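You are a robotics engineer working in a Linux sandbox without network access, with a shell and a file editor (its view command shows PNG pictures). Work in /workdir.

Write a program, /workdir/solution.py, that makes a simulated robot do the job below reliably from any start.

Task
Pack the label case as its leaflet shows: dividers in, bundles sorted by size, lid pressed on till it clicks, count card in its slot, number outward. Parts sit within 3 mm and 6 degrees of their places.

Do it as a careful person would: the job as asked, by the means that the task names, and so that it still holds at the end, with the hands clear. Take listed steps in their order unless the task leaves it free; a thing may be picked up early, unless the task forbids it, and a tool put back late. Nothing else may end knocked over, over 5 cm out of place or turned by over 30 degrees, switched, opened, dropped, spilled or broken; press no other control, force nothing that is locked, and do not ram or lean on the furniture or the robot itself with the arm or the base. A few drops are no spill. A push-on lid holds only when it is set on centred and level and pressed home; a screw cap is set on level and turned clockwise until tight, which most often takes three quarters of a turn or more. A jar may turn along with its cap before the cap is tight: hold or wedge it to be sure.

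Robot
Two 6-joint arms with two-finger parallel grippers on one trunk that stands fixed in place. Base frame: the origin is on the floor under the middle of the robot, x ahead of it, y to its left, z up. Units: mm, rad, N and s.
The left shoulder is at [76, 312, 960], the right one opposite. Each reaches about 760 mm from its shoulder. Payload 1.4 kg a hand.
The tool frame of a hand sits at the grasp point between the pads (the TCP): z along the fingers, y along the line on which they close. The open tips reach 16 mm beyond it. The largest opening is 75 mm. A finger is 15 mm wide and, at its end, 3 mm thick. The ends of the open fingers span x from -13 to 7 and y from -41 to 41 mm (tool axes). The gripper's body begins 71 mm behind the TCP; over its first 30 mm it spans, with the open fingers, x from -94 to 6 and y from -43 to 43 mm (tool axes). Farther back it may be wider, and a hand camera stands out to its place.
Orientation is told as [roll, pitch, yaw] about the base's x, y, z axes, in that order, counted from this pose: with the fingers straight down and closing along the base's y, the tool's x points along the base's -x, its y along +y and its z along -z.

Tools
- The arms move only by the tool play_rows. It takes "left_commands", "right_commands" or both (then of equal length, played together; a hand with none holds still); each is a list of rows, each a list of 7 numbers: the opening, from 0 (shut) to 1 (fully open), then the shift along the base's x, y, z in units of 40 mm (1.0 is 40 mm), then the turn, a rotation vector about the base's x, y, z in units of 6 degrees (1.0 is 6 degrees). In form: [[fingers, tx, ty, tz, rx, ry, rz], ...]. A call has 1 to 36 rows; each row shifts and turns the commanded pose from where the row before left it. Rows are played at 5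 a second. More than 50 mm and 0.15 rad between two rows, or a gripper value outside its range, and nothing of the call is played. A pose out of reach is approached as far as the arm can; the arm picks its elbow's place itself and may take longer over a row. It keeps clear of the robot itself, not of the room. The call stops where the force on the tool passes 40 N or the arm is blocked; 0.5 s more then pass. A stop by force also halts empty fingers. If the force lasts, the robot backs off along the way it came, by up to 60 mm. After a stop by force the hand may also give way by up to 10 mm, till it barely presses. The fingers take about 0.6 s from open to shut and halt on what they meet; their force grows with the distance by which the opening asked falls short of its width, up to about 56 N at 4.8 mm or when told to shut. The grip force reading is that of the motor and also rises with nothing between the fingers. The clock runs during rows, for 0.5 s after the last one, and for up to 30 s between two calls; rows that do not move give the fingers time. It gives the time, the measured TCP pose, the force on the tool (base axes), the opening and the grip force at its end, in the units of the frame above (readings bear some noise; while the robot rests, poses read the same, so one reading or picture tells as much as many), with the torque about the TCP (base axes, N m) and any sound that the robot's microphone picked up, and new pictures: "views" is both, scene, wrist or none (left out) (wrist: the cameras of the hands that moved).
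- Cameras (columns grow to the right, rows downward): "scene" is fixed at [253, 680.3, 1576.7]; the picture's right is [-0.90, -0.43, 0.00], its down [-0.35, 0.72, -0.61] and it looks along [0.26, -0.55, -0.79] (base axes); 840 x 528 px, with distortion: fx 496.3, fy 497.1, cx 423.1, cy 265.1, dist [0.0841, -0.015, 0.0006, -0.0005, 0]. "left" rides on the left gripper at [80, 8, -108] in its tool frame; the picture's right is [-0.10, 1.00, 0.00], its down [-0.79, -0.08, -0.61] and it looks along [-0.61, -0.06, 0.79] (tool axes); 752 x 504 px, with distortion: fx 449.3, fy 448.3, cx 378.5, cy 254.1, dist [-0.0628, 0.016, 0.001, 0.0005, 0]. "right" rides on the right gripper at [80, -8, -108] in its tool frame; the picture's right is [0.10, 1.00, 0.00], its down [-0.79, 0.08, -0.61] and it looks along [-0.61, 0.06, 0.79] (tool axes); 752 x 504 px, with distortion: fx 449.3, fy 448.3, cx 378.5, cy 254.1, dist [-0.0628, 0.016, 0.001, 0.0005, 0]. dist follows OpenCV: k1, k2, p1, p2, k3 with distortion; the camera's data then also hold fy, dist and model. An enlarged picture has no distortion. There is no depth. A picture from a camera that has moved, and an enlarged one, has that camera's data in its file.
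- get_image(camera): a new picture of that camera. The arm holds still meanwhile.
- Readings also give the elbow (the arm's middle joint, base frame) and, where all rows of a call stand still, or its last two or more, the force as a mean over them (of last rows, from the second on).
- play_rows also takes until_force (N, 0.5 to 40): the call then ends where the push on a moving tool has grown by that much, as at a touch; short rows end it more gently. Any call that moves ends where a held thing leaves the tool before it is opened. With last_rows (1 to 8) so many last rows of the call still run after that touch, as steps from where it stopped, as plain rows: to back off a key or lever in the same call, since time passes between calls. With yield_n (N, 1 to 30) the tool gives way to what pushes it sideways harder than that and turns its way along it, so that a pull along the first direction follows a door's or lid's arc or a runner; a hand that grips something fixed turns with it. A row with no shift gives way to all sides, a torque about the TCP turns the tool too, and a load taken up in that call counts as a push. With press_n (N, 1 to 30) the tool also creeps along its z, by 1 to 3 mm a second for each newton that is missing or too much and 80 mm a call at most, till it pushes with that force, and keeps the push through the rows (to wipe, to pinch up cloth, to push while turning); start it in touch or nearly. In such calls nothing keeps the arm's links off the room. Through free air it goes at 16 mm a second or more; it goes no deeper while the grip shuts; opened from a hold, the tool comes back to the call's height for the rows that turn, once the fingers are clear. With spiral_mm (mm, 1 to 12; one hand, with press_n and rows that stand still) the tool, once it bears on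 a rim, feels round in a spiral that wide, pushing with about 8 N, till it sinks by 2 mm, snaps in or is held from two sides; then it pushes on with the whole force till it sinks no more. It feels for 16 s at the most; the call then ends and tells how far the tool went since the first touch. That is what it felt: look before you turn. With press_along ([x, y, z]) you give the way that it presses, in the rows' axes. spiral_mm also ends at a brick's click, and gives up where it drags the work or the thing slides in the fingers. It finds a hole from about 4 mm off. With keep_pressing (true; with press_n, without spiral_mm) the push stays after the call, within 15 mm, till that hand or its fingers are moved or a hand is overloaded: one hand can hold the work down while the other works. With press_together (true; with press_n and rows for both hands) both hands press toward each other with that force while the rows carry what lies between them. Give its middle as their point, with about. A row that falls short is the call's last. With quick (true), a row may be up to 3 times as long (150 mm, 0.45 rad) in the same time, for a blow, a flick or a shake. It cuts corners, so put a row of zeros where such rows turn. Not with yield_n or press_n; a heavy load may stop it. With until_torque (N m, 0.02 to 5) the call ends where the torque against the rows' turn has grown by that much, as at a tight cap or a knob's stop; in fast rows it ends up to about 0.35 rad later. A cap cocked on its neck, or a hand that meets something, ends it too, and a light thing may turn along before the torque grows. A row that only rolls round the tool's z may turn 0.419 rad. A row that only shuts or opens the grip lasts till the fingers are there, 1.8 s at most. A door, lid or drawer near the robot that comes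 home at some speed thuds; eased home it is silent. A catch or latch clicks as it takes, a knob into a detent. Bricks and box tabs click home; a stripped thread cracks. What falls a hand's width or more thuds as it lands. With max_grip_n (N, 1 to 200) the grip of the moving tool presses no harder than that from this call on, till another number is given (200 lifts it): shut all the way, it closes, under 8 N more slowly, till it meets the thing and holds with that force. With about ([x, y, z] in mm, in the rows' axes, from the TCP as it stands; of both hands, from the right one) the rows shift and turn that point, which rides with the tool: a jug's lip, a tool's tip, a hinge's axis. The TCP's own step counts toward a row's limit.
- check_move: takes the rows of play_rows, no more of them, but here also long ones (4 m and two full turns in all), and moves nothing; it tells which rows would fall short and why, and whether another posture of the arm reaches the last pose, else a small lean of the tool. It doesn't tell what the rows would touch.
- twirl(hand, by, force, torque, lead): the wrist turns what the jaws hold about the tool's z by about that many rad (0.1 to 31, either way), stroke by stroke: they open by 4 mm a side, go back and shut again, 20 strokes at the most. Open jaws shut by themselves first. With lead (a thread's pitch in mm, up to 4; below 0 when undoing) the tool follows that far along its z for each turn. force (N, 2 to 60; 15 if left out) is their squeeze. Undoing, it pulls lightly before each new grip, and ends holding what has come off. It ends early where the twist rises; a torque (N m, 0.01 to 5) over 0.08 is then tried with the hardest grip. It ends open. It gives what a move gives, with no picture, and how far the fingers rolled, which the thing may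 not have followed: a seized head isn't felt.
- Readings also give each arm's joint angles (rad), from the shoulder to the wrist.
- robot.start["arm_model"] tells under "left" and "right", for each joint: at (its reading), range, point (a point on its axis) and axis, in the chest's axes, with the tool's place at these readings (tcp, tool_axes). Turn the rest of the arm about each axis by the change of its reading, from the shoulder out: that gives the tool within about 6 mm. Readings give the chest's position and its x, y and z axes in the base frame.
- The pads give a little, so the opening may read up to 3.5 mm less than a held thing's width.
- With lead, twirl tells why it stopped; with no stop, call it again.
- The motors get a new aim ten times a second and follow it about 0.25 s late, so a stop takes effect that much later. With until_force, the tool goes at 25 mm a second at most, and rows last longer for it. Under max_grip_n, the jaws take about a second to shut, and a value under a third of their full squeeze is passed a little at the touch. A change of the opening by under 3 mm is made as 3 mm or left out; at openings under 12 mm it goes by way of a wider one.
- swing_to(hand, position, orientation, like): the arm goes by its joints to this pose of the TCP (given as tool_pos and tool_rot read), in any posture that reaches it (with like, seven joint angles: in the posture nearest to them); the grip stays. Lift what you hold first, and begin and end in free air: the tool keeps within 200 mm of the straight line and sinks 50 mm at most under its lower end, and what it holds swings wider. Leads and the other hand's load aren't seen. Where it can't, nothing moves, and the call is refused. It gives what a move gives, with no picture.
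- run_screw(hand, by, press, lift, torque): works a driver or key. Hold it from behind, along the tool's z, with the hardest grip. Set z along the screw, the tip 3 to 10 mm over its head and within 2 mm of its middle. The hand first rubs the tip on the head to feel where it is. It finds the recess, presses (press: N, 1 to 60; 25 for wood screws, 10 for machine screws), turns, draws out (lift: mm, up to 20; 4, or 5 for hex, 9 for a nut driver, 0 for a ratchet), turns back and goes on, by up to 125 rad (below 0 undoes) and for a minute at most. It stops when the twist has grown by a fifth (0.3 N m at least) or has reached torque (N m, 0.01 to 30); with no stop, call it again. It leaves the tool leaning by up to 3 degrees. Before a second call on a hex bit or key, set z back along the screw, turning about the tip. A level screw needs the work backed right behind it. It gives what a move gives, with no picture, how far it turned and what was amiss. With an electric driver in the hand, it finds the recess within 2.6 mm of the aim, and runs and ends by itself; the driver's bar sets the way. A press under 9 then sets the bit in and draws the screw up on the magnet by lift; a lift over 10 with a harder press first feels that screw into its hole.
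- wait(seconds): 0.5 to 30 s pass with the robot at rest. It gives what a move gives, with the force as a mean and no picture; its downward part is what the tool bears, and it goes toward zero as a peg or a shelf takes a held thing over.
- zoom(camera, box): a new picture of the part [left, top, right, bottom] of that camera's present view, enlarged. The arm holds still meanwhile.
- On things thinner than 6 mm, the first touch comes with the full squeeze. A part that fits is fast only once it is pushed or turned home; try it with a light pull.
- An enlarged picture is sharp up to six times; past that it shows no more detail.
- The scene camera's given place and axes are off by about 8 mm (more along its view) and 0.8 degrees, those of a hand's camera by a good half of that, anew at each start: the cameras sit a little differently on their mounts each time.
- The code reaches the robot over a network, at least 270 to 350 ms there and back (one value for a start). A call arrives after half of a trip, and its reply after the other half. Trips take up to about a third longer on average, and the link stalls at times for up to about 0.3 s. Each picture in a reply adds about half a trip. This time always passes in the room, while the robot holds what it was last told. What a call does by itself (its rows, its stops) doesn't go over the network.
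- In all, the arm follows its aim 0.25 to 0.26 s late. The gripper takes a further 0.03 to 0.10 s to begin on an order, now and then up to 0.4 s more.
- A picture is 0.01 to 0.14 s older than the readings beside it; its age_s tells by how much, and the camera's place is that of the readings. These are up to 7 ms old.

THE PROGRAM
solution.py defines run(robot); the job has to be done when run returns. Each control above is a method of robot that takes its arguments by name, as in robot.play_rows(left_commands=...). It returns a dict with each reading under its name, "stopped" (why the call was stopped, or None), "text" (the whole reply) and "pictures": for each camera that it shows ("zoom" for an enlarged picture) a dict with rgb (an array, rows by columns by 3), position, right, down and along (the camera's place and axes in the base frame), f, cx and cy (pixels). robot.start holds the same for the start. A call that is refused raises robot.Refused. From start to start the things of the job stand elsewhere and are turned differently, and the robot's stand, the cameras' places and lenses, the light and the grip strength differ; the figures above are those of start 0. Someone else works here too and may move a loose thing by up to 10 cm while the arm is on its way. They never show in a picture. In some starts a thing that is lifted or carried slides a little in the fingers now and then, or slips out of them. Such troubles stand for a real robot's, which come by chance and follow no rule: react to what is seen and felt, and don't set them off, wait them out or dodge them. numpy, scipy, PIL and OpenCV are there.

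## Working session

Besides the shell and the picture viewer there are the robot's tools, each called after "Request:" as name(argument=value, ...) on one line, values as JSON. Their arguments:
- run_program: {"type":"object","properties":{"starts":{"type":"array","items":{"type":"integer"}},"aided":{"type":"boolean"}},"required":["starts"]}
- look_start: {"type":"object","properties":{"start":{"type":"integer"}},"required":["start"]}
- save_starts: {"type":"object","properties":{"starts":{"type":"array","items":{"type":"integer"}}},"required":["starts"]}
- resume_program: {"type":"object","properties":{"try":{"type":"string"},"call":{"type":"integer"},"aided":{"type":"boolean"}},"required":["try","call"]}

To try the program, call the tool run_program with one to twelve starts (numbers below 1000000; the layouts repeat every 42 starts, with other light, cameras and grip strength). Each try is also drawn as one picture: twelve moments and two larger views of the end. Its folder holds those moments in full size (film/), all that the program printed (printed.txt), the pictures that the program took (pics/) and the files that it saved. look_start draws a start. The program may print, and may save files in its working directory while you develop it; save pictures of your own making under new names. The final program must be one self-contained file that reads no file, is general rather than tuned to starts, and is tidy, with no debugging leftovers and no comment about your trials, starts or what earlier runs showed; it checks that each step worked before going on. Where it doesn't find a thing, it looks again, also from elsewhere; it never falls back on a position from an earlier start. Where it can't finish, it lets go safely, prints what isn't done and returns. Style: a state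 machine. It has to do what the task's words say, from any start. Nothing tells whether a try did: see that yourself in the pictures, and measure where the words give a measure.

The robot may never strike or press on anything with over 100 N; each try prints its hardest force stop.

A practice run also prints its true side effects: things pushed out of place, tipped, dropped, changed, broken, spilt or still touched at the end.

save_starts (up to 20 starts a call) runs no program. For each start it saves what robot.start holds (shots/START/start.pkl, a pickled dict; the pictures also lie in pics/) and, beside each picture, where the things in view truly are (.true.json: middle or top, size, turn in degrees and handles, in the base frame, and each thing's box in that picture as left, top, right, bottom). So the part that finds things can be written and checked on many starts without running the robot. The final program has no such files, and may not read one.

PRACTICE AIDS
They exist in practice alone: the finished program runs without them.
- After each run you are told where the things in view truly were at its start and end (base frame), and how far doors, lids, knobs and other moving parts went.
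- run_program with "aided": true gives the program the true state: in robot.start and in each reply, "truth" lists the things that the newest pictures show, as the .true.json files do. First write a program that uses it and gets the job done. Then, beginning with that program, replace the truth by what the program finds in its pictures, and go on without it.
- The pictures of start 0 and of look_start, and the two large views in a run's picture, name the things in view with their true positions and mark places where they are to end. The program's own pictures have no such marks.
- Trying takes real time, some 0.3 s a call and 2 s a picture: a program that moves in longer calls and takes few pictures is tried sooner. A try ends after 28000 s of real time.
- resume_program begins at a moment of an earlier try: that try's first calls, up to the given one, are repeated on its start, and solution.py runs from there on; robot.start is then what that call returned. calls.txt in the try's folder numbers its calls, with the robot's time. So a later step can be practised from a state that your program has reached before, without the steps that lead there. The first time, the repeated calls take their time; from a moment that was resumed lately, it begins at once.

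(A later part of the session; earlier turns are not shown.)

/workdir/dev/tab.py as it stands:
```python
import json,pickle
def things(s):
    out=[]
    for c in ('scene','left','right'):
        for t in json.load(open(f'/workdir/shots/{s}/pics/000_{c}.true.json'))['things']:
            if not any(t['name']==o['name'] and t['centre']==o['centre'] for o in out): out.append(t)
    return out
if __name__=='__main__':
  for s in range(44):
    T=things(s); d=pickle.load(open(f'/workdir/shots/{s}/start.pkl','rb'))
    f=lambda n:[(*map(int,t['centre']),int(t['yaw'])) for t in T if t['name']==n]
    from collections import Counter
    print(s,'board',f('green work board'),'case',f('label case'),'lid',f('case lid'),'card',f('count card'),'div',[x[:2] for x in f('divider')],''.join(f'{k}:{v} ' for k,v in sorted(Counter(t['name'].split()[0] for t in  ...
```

```bash
cd /workdir && cat dev/src/60_planning.py
```

```text
# ----------------------------------------------------------------------------------- planning

TIP_CORNERS = np.array([[6, 0, 15.5], [-5.2, 0, 15.2]])
PAD = np.array([0.4, 0, 11])
# For each kind: how far its top is gripped, and how far above its place it may be let go.
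GRIP_DEPTH = dict.fromkeys(SIZES, 7.0) | dict(divider=9.0, card=13.0, lid=13.0)
RELEASE_HEIGHT = dict.fromkeys(SIZES, 11.0) | dict(divider=6.0, card=4.0, lid=0.0)
RELAY_COST = 3.0

Plan = namedtuple("Plan", "arm thing grip approach width gap target final cost")


@functools.lru_cache
def hand_points(opening):
    """Points on the fingers, the body and the camera of a hand, in its tool axes."""
    points = []
    for z, count in ((15.5, 4), (10, 3), (4, 3), (-3, 3), (-12, 4), (-24, 4), (-38, 5), (-55, 5)):
        thickness = np.interp(z, FINGER[:5, 2], FINGER[:5, 1])
        across = np.linspace(-5.2 - 0.9 * (15.5 - z), 6, count)
        sides = [s * min(opening / 2 + t, 46) for s in (-1, 1) for t in (0, thickness)]
        points += itertools.product(across, sides, [z])
    points += itertools.product((-94, -70, -45, 6), np.linspace(-43, 43, 7), [-71])
    return np.r_[points + [(65, 0, -114), (40, 0, -120)], HAND_BULK]


def surroundings(robot_frame):
    """Boxes to keep out of: the robot's slab and arm feet, and the bench away from the board."""
    own = [box("case", (-100, 150), (-600, 600), (0, 850))]
    own += [box("case", (-20, 120), (y - 70, y + 70), (0, 1100)) for y in (-300, 300)]
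    bench = [box("case", (205, 500), (-700, 700), (BENCH, 300)), box("case", (-160, 205), (-700, -362), (BENCH, 50)),
             box("case", (-300, 205), (-700, -420), (BENCH, 90)), box("case", (-300, 205), (400, 700), (BENCH, 110))]
    return [b._replace(pose=robot_frame @ b.pose) for b in own] + bench


class Relief:
    """A height map of boxes, grown by several margins, for telling how much room a pose leaves."""
    MARGINS, ORIGIN = (12, 7, 4, 2, 1), np.array([-700, -700])

    def __init__(self, boxes):
        heights, self.layers = np.full((1050, 1400), BENCH, np.float32), {}
        for corners in sorted((apply(b.pose, CORNERS * b.half) for b in boxes), key=lambda c: c[:, 2].max()):
            cells = (corners[:, :2] - self.ORIGIN)[:, ::-1].round().astype(np.int32)
            cv2.fillConvexPoly(heights, cv2.convexHull(cells), float(corners[:, 2].max()))
        for margin in range(1, max(self.MARGINS) + 1):
            heights = cv2.dilate(heights, cv2.getStructuringElement((cv2.MORPH_RECT, cv2.MORPH_CROSS)[margin % 2], (3, 3)))
            if margin in self.MARGINS:
                self.layers[margin] = heights + margin

    def room(self, poses, points):
        """For each pose, the widest margin that the points keep when carried there."""
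        found = np.zeros(len(poses))
        for part in np.array_split(np.arange(len(poses)), 1 + len(poses) // 2000):
            placed = apply(poses[part], points)
            cells = np.moveaxis((placed[..., :2] - self.ORIGIN + 0.5).astype(int), -1, 0)
            cells, z = np.ravel_multi_index(cells, self.layers[1].shape, mode="clip"), placed[..., 2]
            for margin in self.MARGINS:
                clear = (z > self.layers[margin].ravel()[cells]).all(1)
                found[part[clear]] = margin
                part, cells, z = part[~clear], cells[~clear], z[~clear]
        return found

    def free_spots(self, count):
        """The middles of the widest empty patches of the board."""
        distance = cv2.distanceTransform((np.abs(self.layers[1] - 1) < 0.5).astype(np.uint8), cv2.DIST_L2, 5)
        for _ in range(count):
            _, widest, _, at = cv2.minMaxLoc(distance)
            if widest > 27:
                cv2.circle(distance, at, 55, 0, -1)
                yield self.ORIGIN + at[::-1]


@functools.lru_cache
def grips_on(kind):
    """The grips to choose from: tool poses in the thing's axes, widths, and whether each can serve to pack it."""
    half, flips = Thing(kind, None).half, turn(Z, [0, np.pi])[:, None]
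    top, width = (36.2, 56) if kind == "lid" else (half[2], 2 * half[1])
    ways = [(np.eye(4), width, True)] + [(turn(Z, np.pi / 2), 2 * half[0], False)] * (kind == "divider")
    found = []
    for way, width, final in ways:
        tools = (flips @ way @ turn(Y, np.radians(np.arange(-54, 46, 3))) @ FINGERS_DOWN @ pose(-PAD)).reshape(-1, 4, 4)
        tools[:, 2, 3] += top - GRIP_DEPTH[kind] - apply(tools, TIP_CORNERS)[..., 2].min(1)
        found += [(tool, width, final) for tool in tools]
    if kind in SIZES:
        for way, width in ((turn(Z, np.pi / 2), 2 * half[0]), (np.eye(4), 2 * half[1]), (turn(X, np.pi / 2), 2 * half[2])):
            tools = way @ flips @ turn(Y, np.radians(np.arange(0, 360, 10))) @ FINGERS_DOWN @ pose(-PAD - 3 * Z)
            found += [(tool, width, False) for tool in tools.reshape(-1, 4, 4)]
    return tuple(map(np.array, zip(*found)))


def backed_off(tool, distance):
    """The tool raised as steeply as the plane of its pads allows."""
    closing = tool[..., :3, 1]
    up = Z - closing * closing[..., 2:]
    return pose(distance * up / np.maximum(length(up), 0.1)[..., None]) @ tool


class Planner:
    """Chooses grips, set-down places, viewpoints and paths among the things as they now lie."""

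    def __init__(self, place, arms, without=None):
        self.place, self.arms = place, arms
        boxes = [b._replace(pose=t.pose @ b.pose) for t in place.others(without) for b in SHAPES[t.kind]]
        self.relief = Relief(boxes + surroundings(arms[0].robot_frame))

    def strain(self, arm, tools, openings):
        """How awkward each tool pose is for an arm: leaning, near a joint's limit, or hemmed in."""
        shape, tools = tools.shape[:-2], tools.reshape(-1, 4, 4)
        openings, costs = np.broadcast_to(openings, shape).ravel(), np.full(len(tools), np.inf)
        index = np.flatnonzero((tools[:, 2, 2] < -0.55) & (np.abs(tools[:, 2, 1]) < 0.65))
        if len(index):
            leeway = np.minimum(arm.leeway(tools[index]), arm.leeway(backed_off(tools[index], 35)))
            index, leeway = index[leeway > 0.06], leeway[leeway > 0.06]
            costs[index] = np.arccos(np.minimum(-tools[index, 2, 2], 1)) ** 2 + 3 * np.maximum(0.25 - leeway, 0)
        for opening in np.unique(openings[index]):
            same = index[openings[index] == opening]
            room = np.minimum(*(self.relief.room(backed_off(tools[same], up), hand_points(opening)) for up in (0, 12)))
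            costs[same] += np.where(room > 0, 1.5 / np.maximum(room, 1), np.inf)
        return costs.reshape(shape)

    def picks(self, arm, thing, poses):
        """For each pose and grip: the least cost of picking up, with the tool pose and finger gap that give it."""
        grips, widths, _ = grips_on(thing.kind)
        skews = (0, -0.1, 0.1, -0.2, 0.2) if thing.kind in ("divider", "card") else (0,)
        pivot = pose((thing.half[2] - GRIP_DEPTH[thing.kind] / 2) * Z)
        ways = [(skew, gap, pivot @ turn(X, skew) @ inverse(pivot) @ grips) for skew in skews for gap in (7.0, 3.5)]
        costs = np.array([self.strain(arm, poses[:, None] @ tools, widths + 2 * gap) + 60 * skew ** 2 + 2 / gap
                          for skew, gap, tools in ways])
        return costs.min(0), costs.argmin(0), ways

    def puts(self, arm, thing, poses, final):
        """For each pose and grip: the least cost of setting down, with the pose in which the thing is let go."""
        grips, widths, packs = grips_on(thing.kind)
        thin = thing.kind in ("divider", "card")
        tips = np.array((0, -0.07, 0.07, -0.14, 0.14) if thin else (0,) if final else (0, -0.25, 0.25, -0.5, 0.5))
        if thin:
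            foot = pose(-thing.half[2] * Z)
            targets = poses @ (foot @ turn(X, tips) @ inverse(foot))[:, None]
        else:
            targets = poses @ turn(X, tips)[:, None]
            targets[..., 2, 3] += thing.reach(targets) - thing.reach(poses)
        tools = pose(final * RELEASE_HEIGHT[thing.kind] * Z) @ targets[:, :, None] @ grips
        costs = self.strain(arm, tools, np.maximum(widths + 5, 13)) + ((200 if thin else 4) * tips ** 2)[:, None, None]
        costs[..., final & ~packs] = np.inf
        return costs.min(0), targets[costs.argmin(0), np.arange(len(poses))[:, None]]

    def resting_places(self, thing):
        if thing.kind in ("divider", "card"):
            spots = [m for m in HOLDERS if all(length(t.middle[:2] - m) > 20 for t in self.place.others(thing))]
            turns = turn(Z, [np.pi / 2, -np.pi / 2])
        else:
            spots = list(self.relief.free_spots(12 if thing.pose[2, 2] > 0.75 else 6)) * (thing.kind != "lid")
            rolls = [0] if thing.pose[2, 2] > 0.75 else [0, np.pi / 2, -np.pi / 2]
            turns = (turn(Z, np.radians(np.arange(0, 360, 20)))[:, None] @ turn(X, rolls)).reshape(-1, 4, 4)
        return np.array([pose((*spot, thing.reach(turned))) @ turned for spot in spots for turned in turns])

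    def transfer(self, thing, step, relays):
        """The first move of the cheapest way to pack a thing, setting it down on the way if relays is set."""
        grips, widths, _ = grips_on(thing.kind)
        goals = self.place.case.pose @ step.goal @ thing.twins()
        rests = self.resting_places(thing) if relays else []
        ahead = {arm: self.puts(arm, thing, goals, True) for arm in self.arms}
        if len(rests):
            packing, setting = ahead, {arm: self.puts(arm, thing, rests, False) for arm in self.arms}
            taking = {arm: self.picks(arm, thing, rests)[0] for arm in self.arms}
            for _ in range(2):
                onward = RELAY_COST + np.min([(taking[arm] + ahead[arm][0].min(0)).min(1) for arm in self.arms], 0)
                ahead = {arm: (np.r_[packing[arm][0], setting[arm][0] + onward[:, None]],
                               np.r_[packing[arm][1], setting[arm][1]]) for arm in self.arms}
        plans = []
        for arm, (costs, targets) in ahead.items():
            picking, chosen, ways = self.picks(arm, thing, thing.pose[None])
            node, grip = np.unravel_index((picking + costs).argmin(), costs.shape)
            _, gap, tools = ways[chosen[0, grip]]
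            final = node < len(goals)
            target = (inverse(self.place.case.pose) if final else np.eye(4)) @ targets[node, grip]
            plans.append(Plan(arm, thing, grips[grip], tools[grip], widths[grip], gap, target, final,
                              picking[0, grip] + costs[node, grip]))
        return min(plans, key=lambda plan: plan.cost)

    def viewpoint(self, arms, spot, sight, distance=290):
        """An arm and a tool pose that show a spot above the fingertips, as nearly along sight as can be."""
        turns = turn(Z, np.radians(np.arange(-105, 106, 15)))[:, None] @ turn(Y, np.radians(np.arange(-35, 31, 5)))
        found = []
        for arm in arms:
            ahead = arm.mount[:3, :3] @ [0, -0.25, 0.968]
            tools = pose(spot) @ turns.reshape(-1, 4, 4) @ FINGERS_DOWN @ pose(-arm.mount[:3, 3] - distance * ahead)
            costs = self.strain(arm, tools, WIDE_OPEN) - 6 * tools[:, :3, :3] @ ahead @ sight / length(sight) - tools[:, 1, 1]
            found.append((costs.min(), arm, tools[costs.argmin()]))
        cost, arm, tool = min(found, key=lambda f: f[0])
        return (arm, tool) if np.isfinite(cost) else None

    def path(self, arm, goal):
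        """Tool poses that lead up, across and down to a goal, as low as leaves enough room."""
        points, held = hand_points(round(max(arm.width, arm.opening))), self.place.held
        if held:
            points = np.r_[points, apply(self.place.in_hand, held.outline())]
        ends, found = np.array([arm.tool, goal]), []
        lowest = apply(ends, points)[..., 2].min(1)
        for ahead, level in itertools.product((0, 40, 90), (0, 38, 50, 65, 90, 130)):
            levels = np.maximum(lowest, level)
            joints = arm.joints_for(pose((levels - lowest)[:, None] * Z) @ ends)
            count = 3 + int(max(np.ptp(joints, axis=0).max() / 0.12, length(np.ptp(ends[:, :3, 3], axis=0)) / 30))
            shares = np.linspace(0, 1, 3 * count - 2)
            tools = arm.tool_for(np.linspace(*joints, len(shares)))
            tools[:, 2, 3] += np.linspace(*levels, len(shares)) - apply(tools, points)[..., 2].min(1)
            tools[:, 0, 3] += ahead * np.sin(np.pi * shares)
            room = self.relief.room(tools, points)
            found.append((room.min() + room.mean() + 300 * min(arm.leeway(tools).min(), 0), tools[::3]))
            if found[-1][0] >= 2 * max(Relief.MARGINS):
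                break
        return [*max(found, key=lambda f: f[0])[1], goal]
```

```bash
cd /workdir && cat dev/src/70_packer.py; cat dev/ed.py dev/sh.sh dev/dbg.py
```

```text
# ------------------------------------------------------------------------------ state machine

SURVEY_SPOTS = dict(left=[(-15, 190), (-200, 210), (-190, 30)], right=[(-40, -130), (-70, -270), (-205, -240), (-200, -50)])
GRIP_FORCE = dict.fromkeys(SIZES, 35) | dict(divider=200, card=200, lid=200)
PECKS = [(0, 0, 0), (-1.5, 0, 0), (1.5, 0, 0), (0, -1.2, 0), (0, 1.2, 0), (-3, 0, 0), (3, 0, 0)]
PRESS_FORCE = 26
TRIES_PER_STEP = 8


class Unfinished(Exception):
    """The job can't be carried on."""


class Slipped(Exception):
    """What the hand held has left it."""


class Packer:
    """Each state is a method that returns the next state."""

    def __init__(self, robot):
        self.robot, self.place = robot, Workplace()
        self.arms = [Arm(robot, "left"), Arm(robot, "right")]
        self.arm = self.step = self.plan = self.lost_at = None
        self.parked, self.packed, self.tries = set(), [None] * len(STEPS), [0] * len(STEPS)

    def run(self):
        state = self.locate
        try:
            while state:
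                try:
                    state = state()
                except Slipped:
                    state = self.recover
        except (Unfinished, self.robot.Refused) as trouble:
            print("Stopped:", trouble)
        self.finish()

    # States.

    def locate(self):
        views = {arm: arm.view_of(self.robot.start["pictures"][arm.side]) for arm in self.arms}
        for view in [View(self.robot.start["pictures"]["scene"]), *views.values()]:
            view.pose = pose(-BOARD_HEIGHT * Z) @ view.pose
            found = find_case(view, "station")
            if found:
                for arm in self.arms:
                    arm.stand = inverse(pose(BOARD_HEIGHT * Z) @ found[0]) @ arm.foot
                return self.survey
        raise Unfinished("the case is not to be seen")

    def survey(self):
        for arm in self.arms[::-1]:
            for spot in SURVEY_SPOTS[arm.side]:
                self.look_at(spot, [arm])
        return self.choose

    def choose(self):
        if None not in self.packed:
            return None
        index = self.packed.index(None)
        self.step, self.tries[index] = STEPS[index], self.tries[index] + 1
        if self.tries[index] > TRIES_PER_STEP:
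            raise Unfinished(f"too many tries at the {self.step.kind}")
        loose = [t for t in self.place.things if t.kind == self.step.kind and not t.packed]
        loose = [t for t in loose if self.place.in_case(t)] or loose
        for relays in (False, True):
            plans = [self.planner(t).transfer(t, self.step, relays) for t in loose]
            self.plan = min(plans, key=lambda plan: plan.cost, default=None)
            if self.plan and self.plan.cost < (np.inf if relays else 5.5):
                return self.approach
        return self.search

    def search(self):
        spots = sum(SURVEY_SPOTS.values(), [])
        if self.lost_at is not None:
            spots = [self.lost_at] + sorted(spots, key=lambda spot: length(spot - self.lost_at))
        self.lost_at, slant = None, 0.4 * Y * (sum(self.tries) % 3 - 1)
        for spot in spots:
            self.look_at(spot, self.arms, 0.25 * X + slant - Z)
            if not self.place.lacks(self.step.kind):
                break
        return self.choose

    def approach(self):
        plan, thing = self.plan, self.plan.thing
        planned = thing.pose
        self.travel(plan.arm, backed_off(planned @ plan.approach, 30), plan.width + 2 * plan.gap)
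        view = self.observe()
        if self.place.find_again(view, thing) is False:
            self.place.things.remove(thing)
            self.lost_at = thing.middle[:2]
            return self.search
        change = difference(thing.pose, planned)
        return self.grasp if length(change[:3]) < 6 and length(change[3:]) < 0.15 else self.choose

    def grasp(self):
        plan, thing, arm, place = self.plan, self.plan.thing, self.arm, self.place
        if not self.reach(backed_off(thing.pose @ plan.approach, 22), 2.5):
            return self.back_away
        if not self.reach(thing.pose @ plan.approach, 1.5, until_force=15):
            return self.back_away
        arm.set_fingers(0, max_grip_n=GRIP_FORCE[thing.kind])
        if not max(plan.width - 4, 0.5) < arm.width < plan.width + 2.5:
            arm.set_fingers(max(arm.width, plan.width) + 2 * plan.gap)
            return self.back_away
        off = difference(inverse(arm.tool) @ thing.pose, inverse(plan.approach)) * (1, 0, 1, 0, 1, 0)
        place.held, place.as_gripped = thing, nudged(inverse(plan.grip), off)
        place.in_hand, self.pecks = place.as_gripped, 0
        arm.move(pose(18 * Z) @ arm.tool, pace=6)
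        return self.carry

    def carry(self):
        self.check_held()
        self.travel(self.arm, pose(32 * Z) @ self.target() @ inverse(self.place.in_hand))
        self.observe()
        return self.insert if self.plan.final else self.set_down

    def set_down(self):
        if self.place.held.kind in SIZES:
            self.steer(6 * Z, 4.0)
            self.lower(0 * Z)
        elif not (self.steer((HOLDER_RIM + 3) * Z, 0.5) and self.lower(2 * Z)):
            return self.retry
        return self.release

    def insert(self):
        kind, peck = self.step.kind, PECKS[self.pecks % len(PECKS)]
        if kind in SIZES:
            aside = np.sign(np.diff(BUNDLE_Y[kind])[0]) * 2.0 * Y
            stages = [(30 * Z + aside, 1.3), (21 * Z + aside, 3.0), (17 * Z + peck, 0.9)]
        else:
            stages = dict(divider=[(17 * Z + peck, 0.8)], card=[(15 * Z + peck, 0.8)], lid=[(27 * Z, 1.5), (13 * Z + peck, 0.8)])[kind]
        for offset, tolerance in stages:
            self.steer(offset, tolerance)
        if not self.lower(self.release_height() * Z + peck):
            return self.retry
        return self.press if kind == "lid" else self.release

    def retry(self):
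        self.pecks += 1
        if self.pecks > 8:
            raise Unfinished(f"the {self.step.kind} doesn't go in")
        self.arm.move(pose(15 * Z) @ self.arm.tool, pace=6)
        return self.carry

    def press(self):
        self.arm.play(np.zeros((15, 6)), press_n=PRESS_FORCE, press_along=[0, 0, -1])
        self.observe()
        return self.release

    def release(self):
        arm, thing = self.arm, self.place.held
        arm.set_fingers(max(self.plan.width + 5, 13))
        self.place.held = None
        arm.move(backed_off(arm.tool, 15), pace=6)
        arm.move(backed_off(arm.tool, 35), pace=18)
        if self.plan.final:
            thing.pose = self.place.case.pose @ self.step.goal
        else:
            thing.pose = settled(thing, thing.pose, 0)
        return self.verify

    def verify(self):
        thing = self.plan.thing
        if self.place.find_again(self.observe(), thing) is False:
            self.place.things.remove(thing)
            self.lost_at = thing.middle[:2]
            return self.search
        if self.plan.final and self.seated(thing, self.step):
            thing.packed, self.packed[self.packed.index(None)] = True, thing
        return self.choose

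    def back_away(self):
        self.arm.move(backed_off(self.arm.tool, 30), pace=8)
        return self.choose

    def recover(self):
        thing, self.place.held = self.place.held, None
        self.place.things.remove(thing)
        self.lost_at = self.arm.tool[:2, 3]
        self.arm.move(backed_off(self.arm.tool, 30), pace=8)
        return self.search

    def finish(self):
        for arm in self.arms:
            self.park(arm)
        left = [step.kind for step, thing in zip(STEPS, self.packed) if thing is None]
        print("Not done: " + ", ".join(left) if left else "The case is packed.")

    # Actions that the states share.

    def planner(self, without=None):
        return Planner(self.place, self.arms, without or self.place.held)

    def observe(self):
        self.check_held()
        return self.place.observe(self.arm)

    def check_held(self):
        if self.place.held and self.arm.width < max(self.plan.width - 5, 0.4):
            raise Slipped

    def park(self, arm):
        if arm not in self.parked:
            aside = arm.robot_frame @ pose((290, 520 * arm.outward, 960)) @ FINGERS_DOWN
            arm.opening = WIDE_OPEN
            arm.move(*self.planner().path(arm, aside), pace=48)
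            self.parked.add(arm)

    def travel(self, arm, tool, opening=None):
        for other in self.arms:
            if other is not arm:
                self.park(other)
        self.arm, arm.opening = arm, arm.opening if opening is None else min(opening, WIDE_OPEN)
        self.parked.discard(arm)
        arm.move(*self.planner().path(arm, tool), pace=32 if self.place.held else 48)

    def look_at(self, spot, arms, sight=0.25 * X - Z):
        found = self.planner().viewpoint(arms, (*spot, 10), sight)
        if found:
            self.travel(*found, WIDE_OPEN)
            self.place.take_stock(self.observe(), self.step and self.step.kind)

    def reach(self, tool, tolerance, **options):
        """Moves the tool to a pose, by its readings; whether it got there."""
        for _ in range(4):
            if length(difference(tool, self.arm.tool)[:3]) < tolerance:
                return True
            if not self.arm.move(tool, pace=6, **options):
                return False
        return length(difference(tool, self.arm.tool)[:3]) < 2 * tolerance

    def target(self):
        return self.place.case.pose @ self.plan.target if self.plan.final else self.plan.target

    def aim(self, offset):
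        """The tool pose that has the held thing at its target plus an offset."""
        return pose(self.place.case.pose[:3, :3] @ offset) @ self.target() @ inverse(self.place.in_hand)

    def steer(self, offset, tolerance):
        """Brings the held thing to its target plus an offset, by sight; whether it got there."""
        held = self.place.held
        corners = CORNERS[CORNERS[:, 2] < 0] * held.half
        for _ in range(5):
            self.arm.move(self.aim(offset), pace=4)
            self.observe()
            miss = apply(held.pose, corners) - apply(self.aim(offset) @ self.place.in_hand, corners)
            if np.abs(miss[:, :2]).max() < tolerance and abs(miss[:, 2].mean()) < 2.5:
                return True
        return False

    def lower(self, offset):
        """Lowers the held thing in short steps to its target plus an offset; False if it lands on something first."""
        arm, goal = self.arm, self.aim(offset)
        for _ in range(12):
            above, lag = arm.tool[2, 3] - goal[2, 3], arm.lag[2]
            if above < 0.7 or lag > 3.2:
                break
            arm.move(pose((above - lag - np.clip(above, 1, 3)) * Z) @ goal, touching=True)
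            self.check_held()
        self.observe()
        return above < 1.5

    def release_height(self):
        """The least height above its place at which the fingers can open without touching anything."""
        heights = np.linspace(0, RELEASE_HEIGHT[self.step.kind], 12)[2:]
        tools = pose(heights[:, None] * Z) @ self.target() @ inverse(self.place.in_hand)
        room = self.planner().relief.room(tools, hand_points(max(self.plan.width + 5, 13)))
        return min(heights[room >= 2], default=heights[-1])

    def seated(self, thing, step):
        misses = difference(thing.pose, self.place.case.pose @ step.goal @ thing.twins())
        return length(misses[0, :3]) < 2.6 and length(misses[:, 3:]).min() < 0.09


def run(robot):
    Packer(robot).run()
def sub(f,*pairs):
    import glob
    p=glob.glob(f'/workdir/dev/src/{f}*')[0] if '.' not in f else f'/workdir/dev/{f}'; s=open(p).read()
    for a,b in zip(pairs[::2],pairs[1::2]):
        if isinstance(a,tuple):
            assert s.count(a[0])==1,(a[0],s.count(a[0])); i=s.index(a[0]); j=s.index(a[1],i+1) if a[1] else len(s); s=s[:i]+b+s[j:]
        else:
            assert s.count(a)==1,(a,s.count(a)); s=s.replace(a,b)
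    open(p,'w').write(s)
#!/bin/sh
# compact view of a run log
grep -v '^   #' /workdir/runs/$1/out.txt | grep -v '^== \(carry\|grasp\|approach\|choose\|verify\|insert\|release\)' | sed -E 's/tool \[[^]]*\] //; s/ +/ /g; s/\[ /[/g; s/([0-9]\.[0-9])[0-9]([] ])/\1\2/g' | cut -c1-170
import sys,os,pickle,json,glob,time
os.environ.setdefault('OMP_NUM_THREADS','1'); os.environ.setdefault('OPENBLAS_NUM_THREADS','1')
sys.path.insert(0,'/workdir/dev')
import packer
from packer import *
from mont import mont
from tab import things as truth
np.set_printoptions(precision=2,suppress=True,linewidth=200)
def draw(v,things,scale=1):
    im=cv2.resize(v.image[...,::-1].clip(0,255).astype(np.uint8),None,fx=scale,fy=scale,interpolation=cv2.INTER_CUBIC)
    for t in things:
        S=edge_probes(v,t,[o for o in things if o is not t])
        if S:
            o,sc=edge_matches(v,S,3); good=(sc*np.exp(-.5*(o/.8)**2)).max(1)
            for u,g in zip(S.pixels,good): cv2.circle(im,tuple((((u+.5)*scale-.5)*16).astype(int).tolist()),9,(0,0,255) if g<.15 else (255,255,0),-1,cv2.LINE_AA,4)
    return im
def case_of(s):
    c=[t for t in truth(s%42) if t['name']=='count card'][0]['centre']; return pose([c[0]+87.6,c[1]-245,740])
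```

View /workdir/start0/pics/000_scene.png

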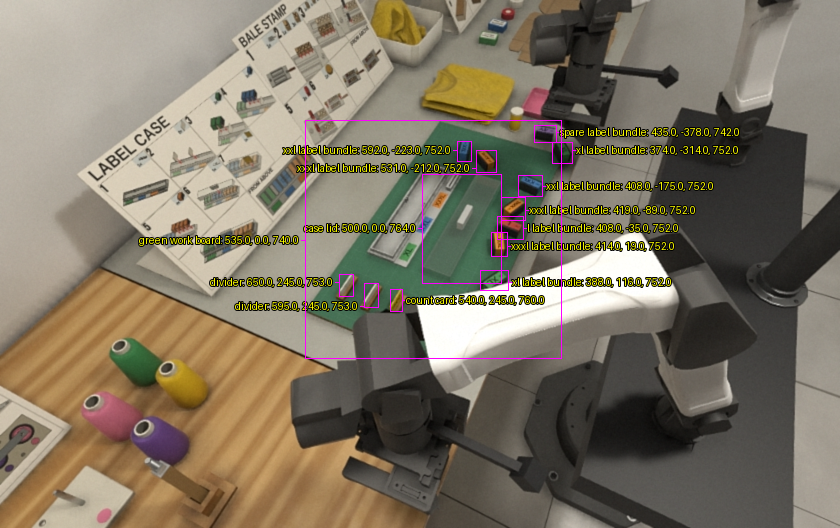

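```bash
cd /workdir/dev && cat ba_model.py ba0.py ba1.py; cat b1.py hl.py rp.py t4.py
```

```text
P=dict(bx0=-257.6,bx1=72.4,by=320.,bench=-10.,h0=-87.6,h1=-32.6,h2=22.4,hy=245.,hox=8.,hoy=29.1,hix=2.2,hiy=25.6,hz=11.1,
 px0=-59.9,px1=31.5,py=148.5,floor=3.3,lx=31.7,ledge=7.1,ox=26.9,oy=143.8,ix=23.3,iy=140.5,rim=16.6,lead=1.5,
 sx=-50.8,sy=-116.5,sox=6.1,soy=27.1,six=1.4,siy=22.5,srim=14.6,slead=1.4,d0=76.8,d1=-20.25,rib=3.4,ribw=1.6,ribx=19.8,ribz=15.1,
 stx=-45.9,st0=111.1,st1=28.2,st2=-55.2,stw=10.1,stl=24.1,stz=3.7,clx=22.,cly=14.,clz=11.6,bax=22.5,bay=9.,baz=12.,dx=23.,dy=1.5,dzz=13.,dc=1.8,cax=22.,cay=1.,caz=20.,
 lidx=30.3,lidy=147.3,lid0=-12.3,lid1=12.3,hax=7.,hay=28.,haz=36.2)
def shapes(P):
    globals().update({'_'+k:v for k,v in P.items()}); packer.FLOOR=_floor
    board=[box("mat",(_bx0,_bx1),(-_by,_by),(-.5,0)),box("wood",(_bx0,_bx1),(-_by,_by),(_bench,-.1))]
    for m in(_h0,_h1,_h2): board+=walls("wood",(m,_hy),(_hox,_hoy),(_hix,_hiy),(0,_hz))
    c=[box("case",(_px0,_px1),(-_py,_py),(0,_floor))]+walls("case",(0,0),(_lx,_py),(26,143),(1,_ledge))+pocket((0,0),(_ox,_oy),(_ix,_iy),_rim,_lead)+pocket((_sx,_sy),(_sox,_soy),(_six,_siy),_srim,_slead)
    for y,side,end in itertools.product((_d0,_d1),(-_rib,_rib),(-1,1)):
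        c.append(box("case",(end*_ribx,end*24),(y+side-_ribw,y+side+_ribw),(_floor,_ribz))); c.append(bevel((end*(24+_ribx)/2,y+side,_ribz),X,(24-_ribx)/2,_ribw))
    for size,y in zip(SIZES,(_st0,_st1,_st2)): c.append(box(size,(_stx-_stw,_stx+_stw),(y-_stl,y+_stl),(_stz-.4,_stz)))
    s=lambda a:(-a,a)
    return dict(board=board,case=c,b=[box("cloth",s(_clx),s(_cly),s(_clz)),box('xl',s(_bax),s(_bay),s(_baz))],
      divider=[box("white",s(_dx),s(_dy),s(_dzz-_dc)),box("white",s(_dx-_dc),s(_dy),s(_dzz)),*(bevel((x,0,z),Y,_dy,_dc,"white") for x in s(_dx-_dc) for z in s(_dzz-_dc))],
      card=[box("card",s(_cax),s(_cay),s(_caz))],lid=[box("glass",s(_lidx),s(_lidy),(_lid0,_lid1)),box("case",s(_hax),s(_hay),(_lid1,_haz))])
# collects edge measurements for the bundle adjustment
from rp import *
fcase=packer.find_case; packer.find_case=lambda v,m: fcase(v,m) if m=='station' else None
D=[]
for run in sys.argv[1:]:
    L=load(run); touched=False; grip=None; seen=0
    for i,e in enumerate(L):
        w,a=pickle.loads(e['state']); a.robot=Fake(e); refresh(w)
        if w.held:
            if grip is None: grip,seen=w.as_gripped,0
            w.as_gripped=w.in_hand=grip; seen+=1
            touched|=a.lag[2]>3 or (a.tool@grip)[2,3]<29
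            if seen>4 and w.held.kind!='lid' or seen>10: continue
        else:
            grip=None
            if e['st']=='search': continue
        v=w.observe(a); items=[]
        for t in w.others():
            tr=None
            if t.kind not in('board','case'):
                tr=true_of(e,t.kind,t.middle)
                if tr is None or length(tr-t.middle)>4.5 or length(t.middle-v.eye)>330 or (t.kind in BUNDLES and t is not w.held and length(t.middle-v.eye)>200 and np.random.rand()<.6): continue
                if t is not w.held:
                    f=w.fit_resting(v,t.kind,t.pose,w.others(t))
                    if f.share<.5 or length(f.pose[:3,3]-tr)>4: continue
                    t.pose=f.pose
            vv=copy.copy(v)
            if t.kind=='case':
                f=fit_camera(v,t,w.others(t),v.pose,spread(1,.004),6); vv.pose=f.pose
            S=edge_probes(vv,t,w.others(t))
            if not S: continue
            o,sc=edge_matches(vv,S,3); g=sc*np.exp(-.5*(o/1.5)**2); k=g.argmax(1); r=np.arange(len(k)); ok=g[r,k]>.15
            loc=apply(inverse(t.pose),S.points[ok]); A=t.edges[:,0]; sp=t.edges[:,1]-A
            al=np.clip(((loc[:,None]-A)*sp).sum(2)/(sp*sp).sum(1),0,1); ed=length(loc[:,None]-A-al[...,None]*sp).argmin(1) if len(loc) else np.zeros(0,int)
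            items.append(dict(kind=t.kind,pose=t.pose,true=tr,held=t is w.held,incase=t.kind not in('board','case') and w.in_case(t),edge=ed,along=al[np.arange(len(ed)),ed],px=(S.pixels+o[r,k][:,None]*S.normals)[ok],n=S.normals[ok],br=S.contrast.mean(1)[ok]))
        v.image=v.free=None; v.__dict__.pop('balanced',0); v.__dict__.pop('materials',0)
        D.append(dict(run=run,i=i,view=v,items=items,touched=touched,side=a.side,joints=a.joints))
    print(run,len(D),flush=True)
pickle.dump(D,open('/workdir/dev/ba.pkl','wb'))
from rp import *
import scipy.sparse as sp, scipy.sparse.linalg as sl
D=pickle.load(open('/workdir/dev/ba.pkl','rb'))
exec(open('/workdir/dev/ba_model.py').read())
RK=('board','case','b','divider','card','lid'); P.update({'r_'+k:0. for k in RK+('holder','band','handle')},bloom=0.,dz=0.,cx=0.,cy=0.,liddz=0.)
sig={k:.7 for k in P}; sig.update({k:(2 if 'r' in sys.argv else 1e-3) for k in P if k[:2]=='r_'},bloom=1 if 'b' in sys.argv else 1e-3)
names=list(P); P0=dict(P); kd=lambda k:'b' if k in BUNDLES else k
def model(P):
    out={}
    for k,b in shapes(P).items(): SHAPES['_']=b; out[k]=Thing('_',pose()).edges
    return out
INW={}; RN={}
for k,bs in shapes(P).items():
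    top=BOX_EDGES[(BOX_EDGES[:,:,2]>0).all(1)]; n=[]; rn=[]
    for j,b in enumerate(bs):
        for e in (BOX_EDGES if b.half[2]>.5 else top):
            m=e.mean(0); n.append([b.pose[:3,a]*m[a] for a in range(3) if m[a]]); rn.append(names.index('r_'+('holder' if k=='board' and j>1 else 'band' if k=='b' and j else 'handle' if k=='lid' and b.material=='case' else k)) if b.half[2]>.5 or k=='board' else -1)
    INW[k]=np.array(n); RN[k]=np.array(rn)
N=len(names)
for d in D:
    d['ix']=N; N+=6; d['p0']=d['view'].pose
    for t in d['items']:
        t['p0']=t['pose']
        if t['kind']!='board': t['ix']=N; N+=6
for it in range(7):
    E=model(P); dE={n:model({**P,n:P[n]+.01}) for n in names[:-14]}; dE={k:np.stack([(dE[n][k]-E[k])/.01 for n in dE],-1) for k in E}
    rows=[]; res=[]; stat={}
    def add(r,blocks):
        M=sp.lil_matrix((len(r),N)) if 0 else None; I=[];J=[];V=[]
        for c,B in blocks: i,j=np.nonzero(B); I.append(i);J.append(j+c);V.append(B[i,j])
        rows.append(sp.csr_matrix((np.concatenate(V),(np.concatenate(I),np.concatenate(J))),shape=(len(r),N))); res.append(r)
    for d in D:
        v=d['view']; s=np.r_[[3.]*3,[.015]*3]; add(difference(v.pose,d['p0'])/s,[(d['ix'],np.diag(1/s))])
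        for t in d['items']:
            k=kd(t['kind']); e,al=t['edge'],t['along'][:,None]; R=t['pose'][:3,:3]
            if k=='case':
                s=np.array([3,3,.02,1e-4,1e-4,.02] if d['touched'] else [.02,.02,.02,1e-4,1e-4,1e-4]); ref=t['p0'] if d['touched'] else pose([P['cx'],P['cy'],0])
                add(difference(t['pose'],ref)/s,[(t['ix'],np.diag(1/s)),(names.index('cx'),-np.diag(1/s)[:,:2]*(not d['touched']))])
            elif k!='board':
                flat=not t['held'] and not t['incase'] and np.abs(R[2]).max()>.995 and k not in PLATES; ref=settled(Thing(t['kind'],0),t['p0'],0) if flat else t['p0'].copy(); ref[:3,3]=t['true']+(P['dz']+P['liddz']*(k=='lid'))*Z
                s=np.array([.6,.6,.1,.002,.002,.05] if flat else [.4,.4,.4,.02,.02,.05] if t['held'] else [.6,.6,.6,.02,.02,.05]); r=difference(t['pose'],ref); t['err']=r[:3]
                add(r/s,[(t['ix'],np.diag(1/s)),(names.index('dz'),-np.diag(1/s)[:,2:3]),(names.index('liddz'),-np.diag(1/s)[:,2:3]*(k=='lid'))])
            if not len(e): continue
            X_=apply(t['pose'],E[k][e,0]*(1-al)+E[k][e,1]*al); u=v.project(X_); S=((v.project(X_+.05*np.eye(3)[:,None])-u)*t['n']).sum(2).T/.05
            ab=np.einsum('nij,nj->ni',INW[k][e],S@R)/length(S)[:,None]; kk=np.where(ab[:,0]*ab[:,1]>0,1-1/np.maximum(abs(ab.sum(1)),1),.29); Jr=-kk*ab.sum(1)*length(S)*(RN[k][e]>=0)
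            JP=np.zeros((len(e),len(names))); JP[:,:-14]=np.einsum('nj,njp->np',S@R,dE[k][e,0]*(1-al[...,None])+dE[k][e,1]*al[...,None]); JP[np.arange(len(e)),RN[k][e]]+=Jr; JP[:,names.index('bloom')]=-t['br']
            r=((u-t['px'])*t['n']).sum(1)+Jr*np.array([P[n] for n in names])[RN[k][e]]-P['bloom']*t['br']; t['r']=r; t['S']=S@R; stat.setdefault(k,[]).append(r)
            cnt=np.bincount(e)[e]; w=(1/np.sqrt(1+(r/.7)**2)/.5/np.sqrt(1+cnt/3))[:,None]
            B=[(0,JP*w),(d['ix'],-np.c_[S,np.cross(X_-v.eye,S)]*w)]
            if k!='board': B.append((t['ix'],np.c_[S,np.cross(X_-t['pose'][:3,3],S)]*w))
            add(r*w[:,0],B)
    s=np.array([sig[n] for n in names]); add(np.array([P[n]-P0[n] for n in names])/s,[(0,np.diag(1/s))])
    J=sp.vstack(rows).tocsc(); r=np.concatenate(res); lu=sl.splu((J.T@J).tocsc()); x=-lu.solve(J.T@r)
    if it in(0,6): print(int(r@r),{k:round(float(np.median(abs(np.concatenate(q)))),3) for k,q in stat.items()})
    for i,n in enumerate(names): P[n]+=x[i]
    for d in D:
        d['view'].pose=nudged(d['view'].pose,x[d['ix']:d['ix']+6])
        for t in d['items']:
            if 'ix' in t: t['pose']=nudged(t['pose'],x[t['ix']:t['ix']+6])
sd=np.sqrt(np.diag(lu.solve(np.eye(N,len(names)))))
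print('; '.join(f'{n} {P[n]:.2f}({P[n]-P0[n]:+.1f})'+'?'*int(s>.15) for n,s in zip(names,sd) if sig[n]>.01))
pickle.dump((D,P,E),open('/workdir/dev/ba_out.pkl','wb'))
# benchmark of shares and errors on logged looks
from rp import *
from collections import defaultdict
S=defaultdict(list); rng=np.random.default_rng(0); fc=packer.fit_camera; ft=packer.fit_thing; last={}
def fit_camera_(v,l,*a): f=last[(l[0] if isinstance(l,list) else l).kind+'c']=fc(v,l,*a); return f
def fit_thing_(v,k,*a): f=last['t']=ft(v,k,*a); return f
packer.fit_camera=fit_camera_; packer.fit_thing=fit_thing_; fcase=packer.find_case; packer.find_case=lambda v,m: fcase(v,m) if m=='station' else None
for run,idx in [('015_start1',list(range(0,139,3))+list(range(139,170))),('015_start4',range(0,8)),('015_start6',range(0,22)),('015_start14',range(0,17))]:
    L=load(run)
    for i in idx:
        last.clear(); w,a,v=replay(L[i]); lidon=any(t.kind=='lid' and t.middle[0]>-40 for t in w.things)
        for k in('boardc','casec'):
            if last[k].count>50: S[k+'L'*(lidon and k=='casec')].append([last[k].share,*(w.case.middle*(k=='casec'))])
        if w.held:
            tr=true_of(L[i],w.held.kind,w.held.middle)
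            if tr is not None: S['held '+w.held.kind].append([last['t'].share,*(w.held.middle-tr)])
        for t in w.things:
            if t is w.held or length(t.middle-v.eye)>350 or not v.shows(v.project(t.middle)) or (lidon and t.kind not in('lid','card')): continue
            if t.kind in BUNDLES and rng.random()<.6: continue
            tr=true_of(L[i],t.kind,t.middle)
            if tr is None or length(tr-t.middle)>8: continue
            k=('bundle' if t.kind in BUNDLES else t.kind)+' in'*int(w.in_case(t)); g=t.pose.copy(); g[:3,3]=tr
            f=w.fit_resting(v,t.kind,g,w.others(t))
            if f.count>=20: S[k].append([f.share,*(f.pose[:3,3]-tr)])
            if not w.in_case(t):
                an=rng.random()*6.28; g=pose([40*np.cos(an),40*np.sin(an),0])@g; f=w.fit_resting(v,t.kind,g,w.others())
                if f.count>=20: S[k+' absent'].append([f.share,0,0,0])
for k in sorted(S):
    d=np.array(S[k]); print(f'{k:15s}',len(d),np.percentile(d[:,0],[0,10,50,90,100]),'err',np.median(d[:,1:],0),d[:,1:].std(0))
# compact view of the held looks: true place in the tool's axes against the estimate
from rp import *
import re
for run in sys.argv[1].split(','):
    L=load(run); lines={int(m[1]):m[0] for m in re.finditer(r'  L(\d+) .*',open(L[0]['dir']+'/out.txt').read())}; print('--',run)
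    a0,a1=map(int,sys.argv[2:4])
    for i,e in list(enumerate(L))[a0:a1]:
        w,a=pickle.loads(e['state'])
        if not w.held: continue
        l=lines[i]; g=lambda k:np.array(re.search(k+r' \[([^]]*)\]',l)[1].split(),float); T=a.tool.copy(); T[:3,3]=g('tool')
        tr=true_of(e,w.held.kind,apply(T,w.in_hand[:3,3])); f=lambda v:','.join('%.1f'%x for x in v)
        print(i,w.held.kind[:4],'true',f(apply(inverse(T),tr)) if tr is not None else '-',' '.join(re.findall(r'h([\d.]+)/',l)),'slide',f(g('slide')[::2]),re.search(r'slide \[[^]]*\] (\S+)',l)[1],'off',f(g('off')),'lag',re.search(r'lag (\S+)',l)[1],'rel',f(g('ERR')-np.r_[g('case')[0],0,0]) if 'ERR' in l else '')
"""Replays logged looks."""
from wrap import *
def load(run):
    d=glob.glob(f'/workdir/runs/{run}')[0]; L=pickle.load(open(d+'/log.pkl','rb'))
    for e in L: e['dir']=d
    return L
def picture(e):
    c,k,meta=e['pic']; f=sorted(glob.glob(e['dir']+f'/pics/*_{c}.png'),key=lambda f:int(os.path.basename(f).split('_')[0]))[k-(c=='zoom')]
    return dict(meta,rgb=cv2.imread(f)[...,::-1])
class Fake:
    def __init__(s,e): s.e=e
    def get_image(s,camera): return dict(pictures={camera:picture(s.e)})
def refresh(w):
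    for t in w.others():
        keep={k:v for k,v in t.__dict__.items() if k in('print_seen','packed','covariance')}; t.__init__(t.kind,t.pose); t.__dict__.update(keep)
    for k,v in Workplace().__dict__.items(): w.__dict__.setdefault(k,v)
def replay(e):
    w,a=pickle.loads(e['state']); a.robot=Fake(e); refresh(w); v=w.observe(a); return w,a,v
def crop(v,things,centre,half,scale,lines=True):
    im=draw(v,things if lines else [],scale); u=(np.array(centre)*scale).astype(int); h=np.array(half)*scale
    u=np.clip(u,h,np.array(im.shape[1::-1])-h).astype(int); h=h.astype(int); return im[u[1]-h[1]:u[1]+h[1],u[0]-h[0]:u[0]+h[0]]
def true_of(e,kind,near):
    c=[np.array(u['centre'])-e['W']-(12*Z if kind=='lid' else 0) for u in e['truth'] if KIND.get(u['name'])==kind]
    return min(c,key=lambda p:length(p-near)) if c else None
if __name__=='__main__':
    run,mode,*idx=sys.argv[1:]; L=load(run); ims=[]
    if os.path.exists('/workdir/pics/m1.png'): os.remove('/workdir/pics/m1.png')
    for i in map(int,idx):
        w,a,v=replay(L[i])
        if mode=='f': ims.append(draw(v,w.others(),.85))
        if mode=='r': ims.append(draw(v,[],.85))
        if mode=='c':
            u=v.project(apply(a.tool,[0,0,22])); ims+=[crop(v,w.others(),u,(80,105),2,l) for l in(False,True)]
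    mont(ims,2 if mode in 'fr' else 4,'/workdir/pics/m1.png')
# offline planning on truth layouts
from wrap import *
class R: pass
def world(s):
    r=R(); r.start=pickle.load(open(f'shots/{s}/start.pkl','rb')); C=case_of(s); arms=[Arm(r,h) for h in('left','right')]; w=Workplace()
    for a in arms: a.stand=inverse(C)@a.foot
    for t in truth(s):
        k=KIND.get(t['name'])
        if k in(None,'case'): continue
        c=np.array(t['centre'])-C[:3,3]; yaw=np.radians(t['yaw']+dict(card=180).get(k,90)); T=pose(c-11.7*Z*(k=='lid'))@turn(Z,yaw)
        if t['tilt']>60: T=T@turn(X,np.pi/2)
        elif t['tilt']>3:
            ax=-Y if c[0]<-235 and not(c[1]<-312 and c[0]>-250) else X; T=nudged(T,np.r_[0,0,0,ax*np.radians(t['tilt'])])
        w.things.append(Thing(k,T))
    return w,arms
if __name__=='__main__':
  for s in map(int,sys.argv[1:]):
    w,arms=world(s); line=f'{s} {case_of(s)[0,3]-92.6:.0f},{case_of(s)[1,3]:.0f}:'; t0=time.time()
    for step in STEPS:
        line+=' '+step.kind[:1]+str(len(step.kind))*(step.kind[0]=='x')+'='
        for k in range(4):
            loose=[t for t in w.things if t.kind==step.kind and not t.packed]
            if not loose: line+='none'; w.things.append(Thing(step.kind,step.goal)); w.things[-1].packed=True; break
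            for relays in(False,True):
                p=min((Planner(w,arms,t).transfer(t,step,relays) for t in loose),key=lambda p:p.cost)
                if p.cost<5.5: break
            sk=np.degrees(length(difference(p.grip,p.approach)[3:])); tip=np.degrees(length(difference(p.target,settled(p.thing,p.target,0))[3:]))
            line+=(f'{p.arm.side[0].upper()}{np.degrees(np.arccos(min(1,-(p.target@p.grip)[2,2]))):.0f}'+(f's{sk:.0f}' if sk>1 else '')+(f't{tip:.0f}' if tip>1 else '')) if np.isfinite(p.cost) else '#FAIL#'
            if p.final or not np.isfinite(p.cost): p.thing.pose=step.goal; p.thing.packed=True; break
            p.thing.pose=settled(p.thing,p.target,0)
    print(line,f'{time.time()-t0:.0f}s',flush=True)
```

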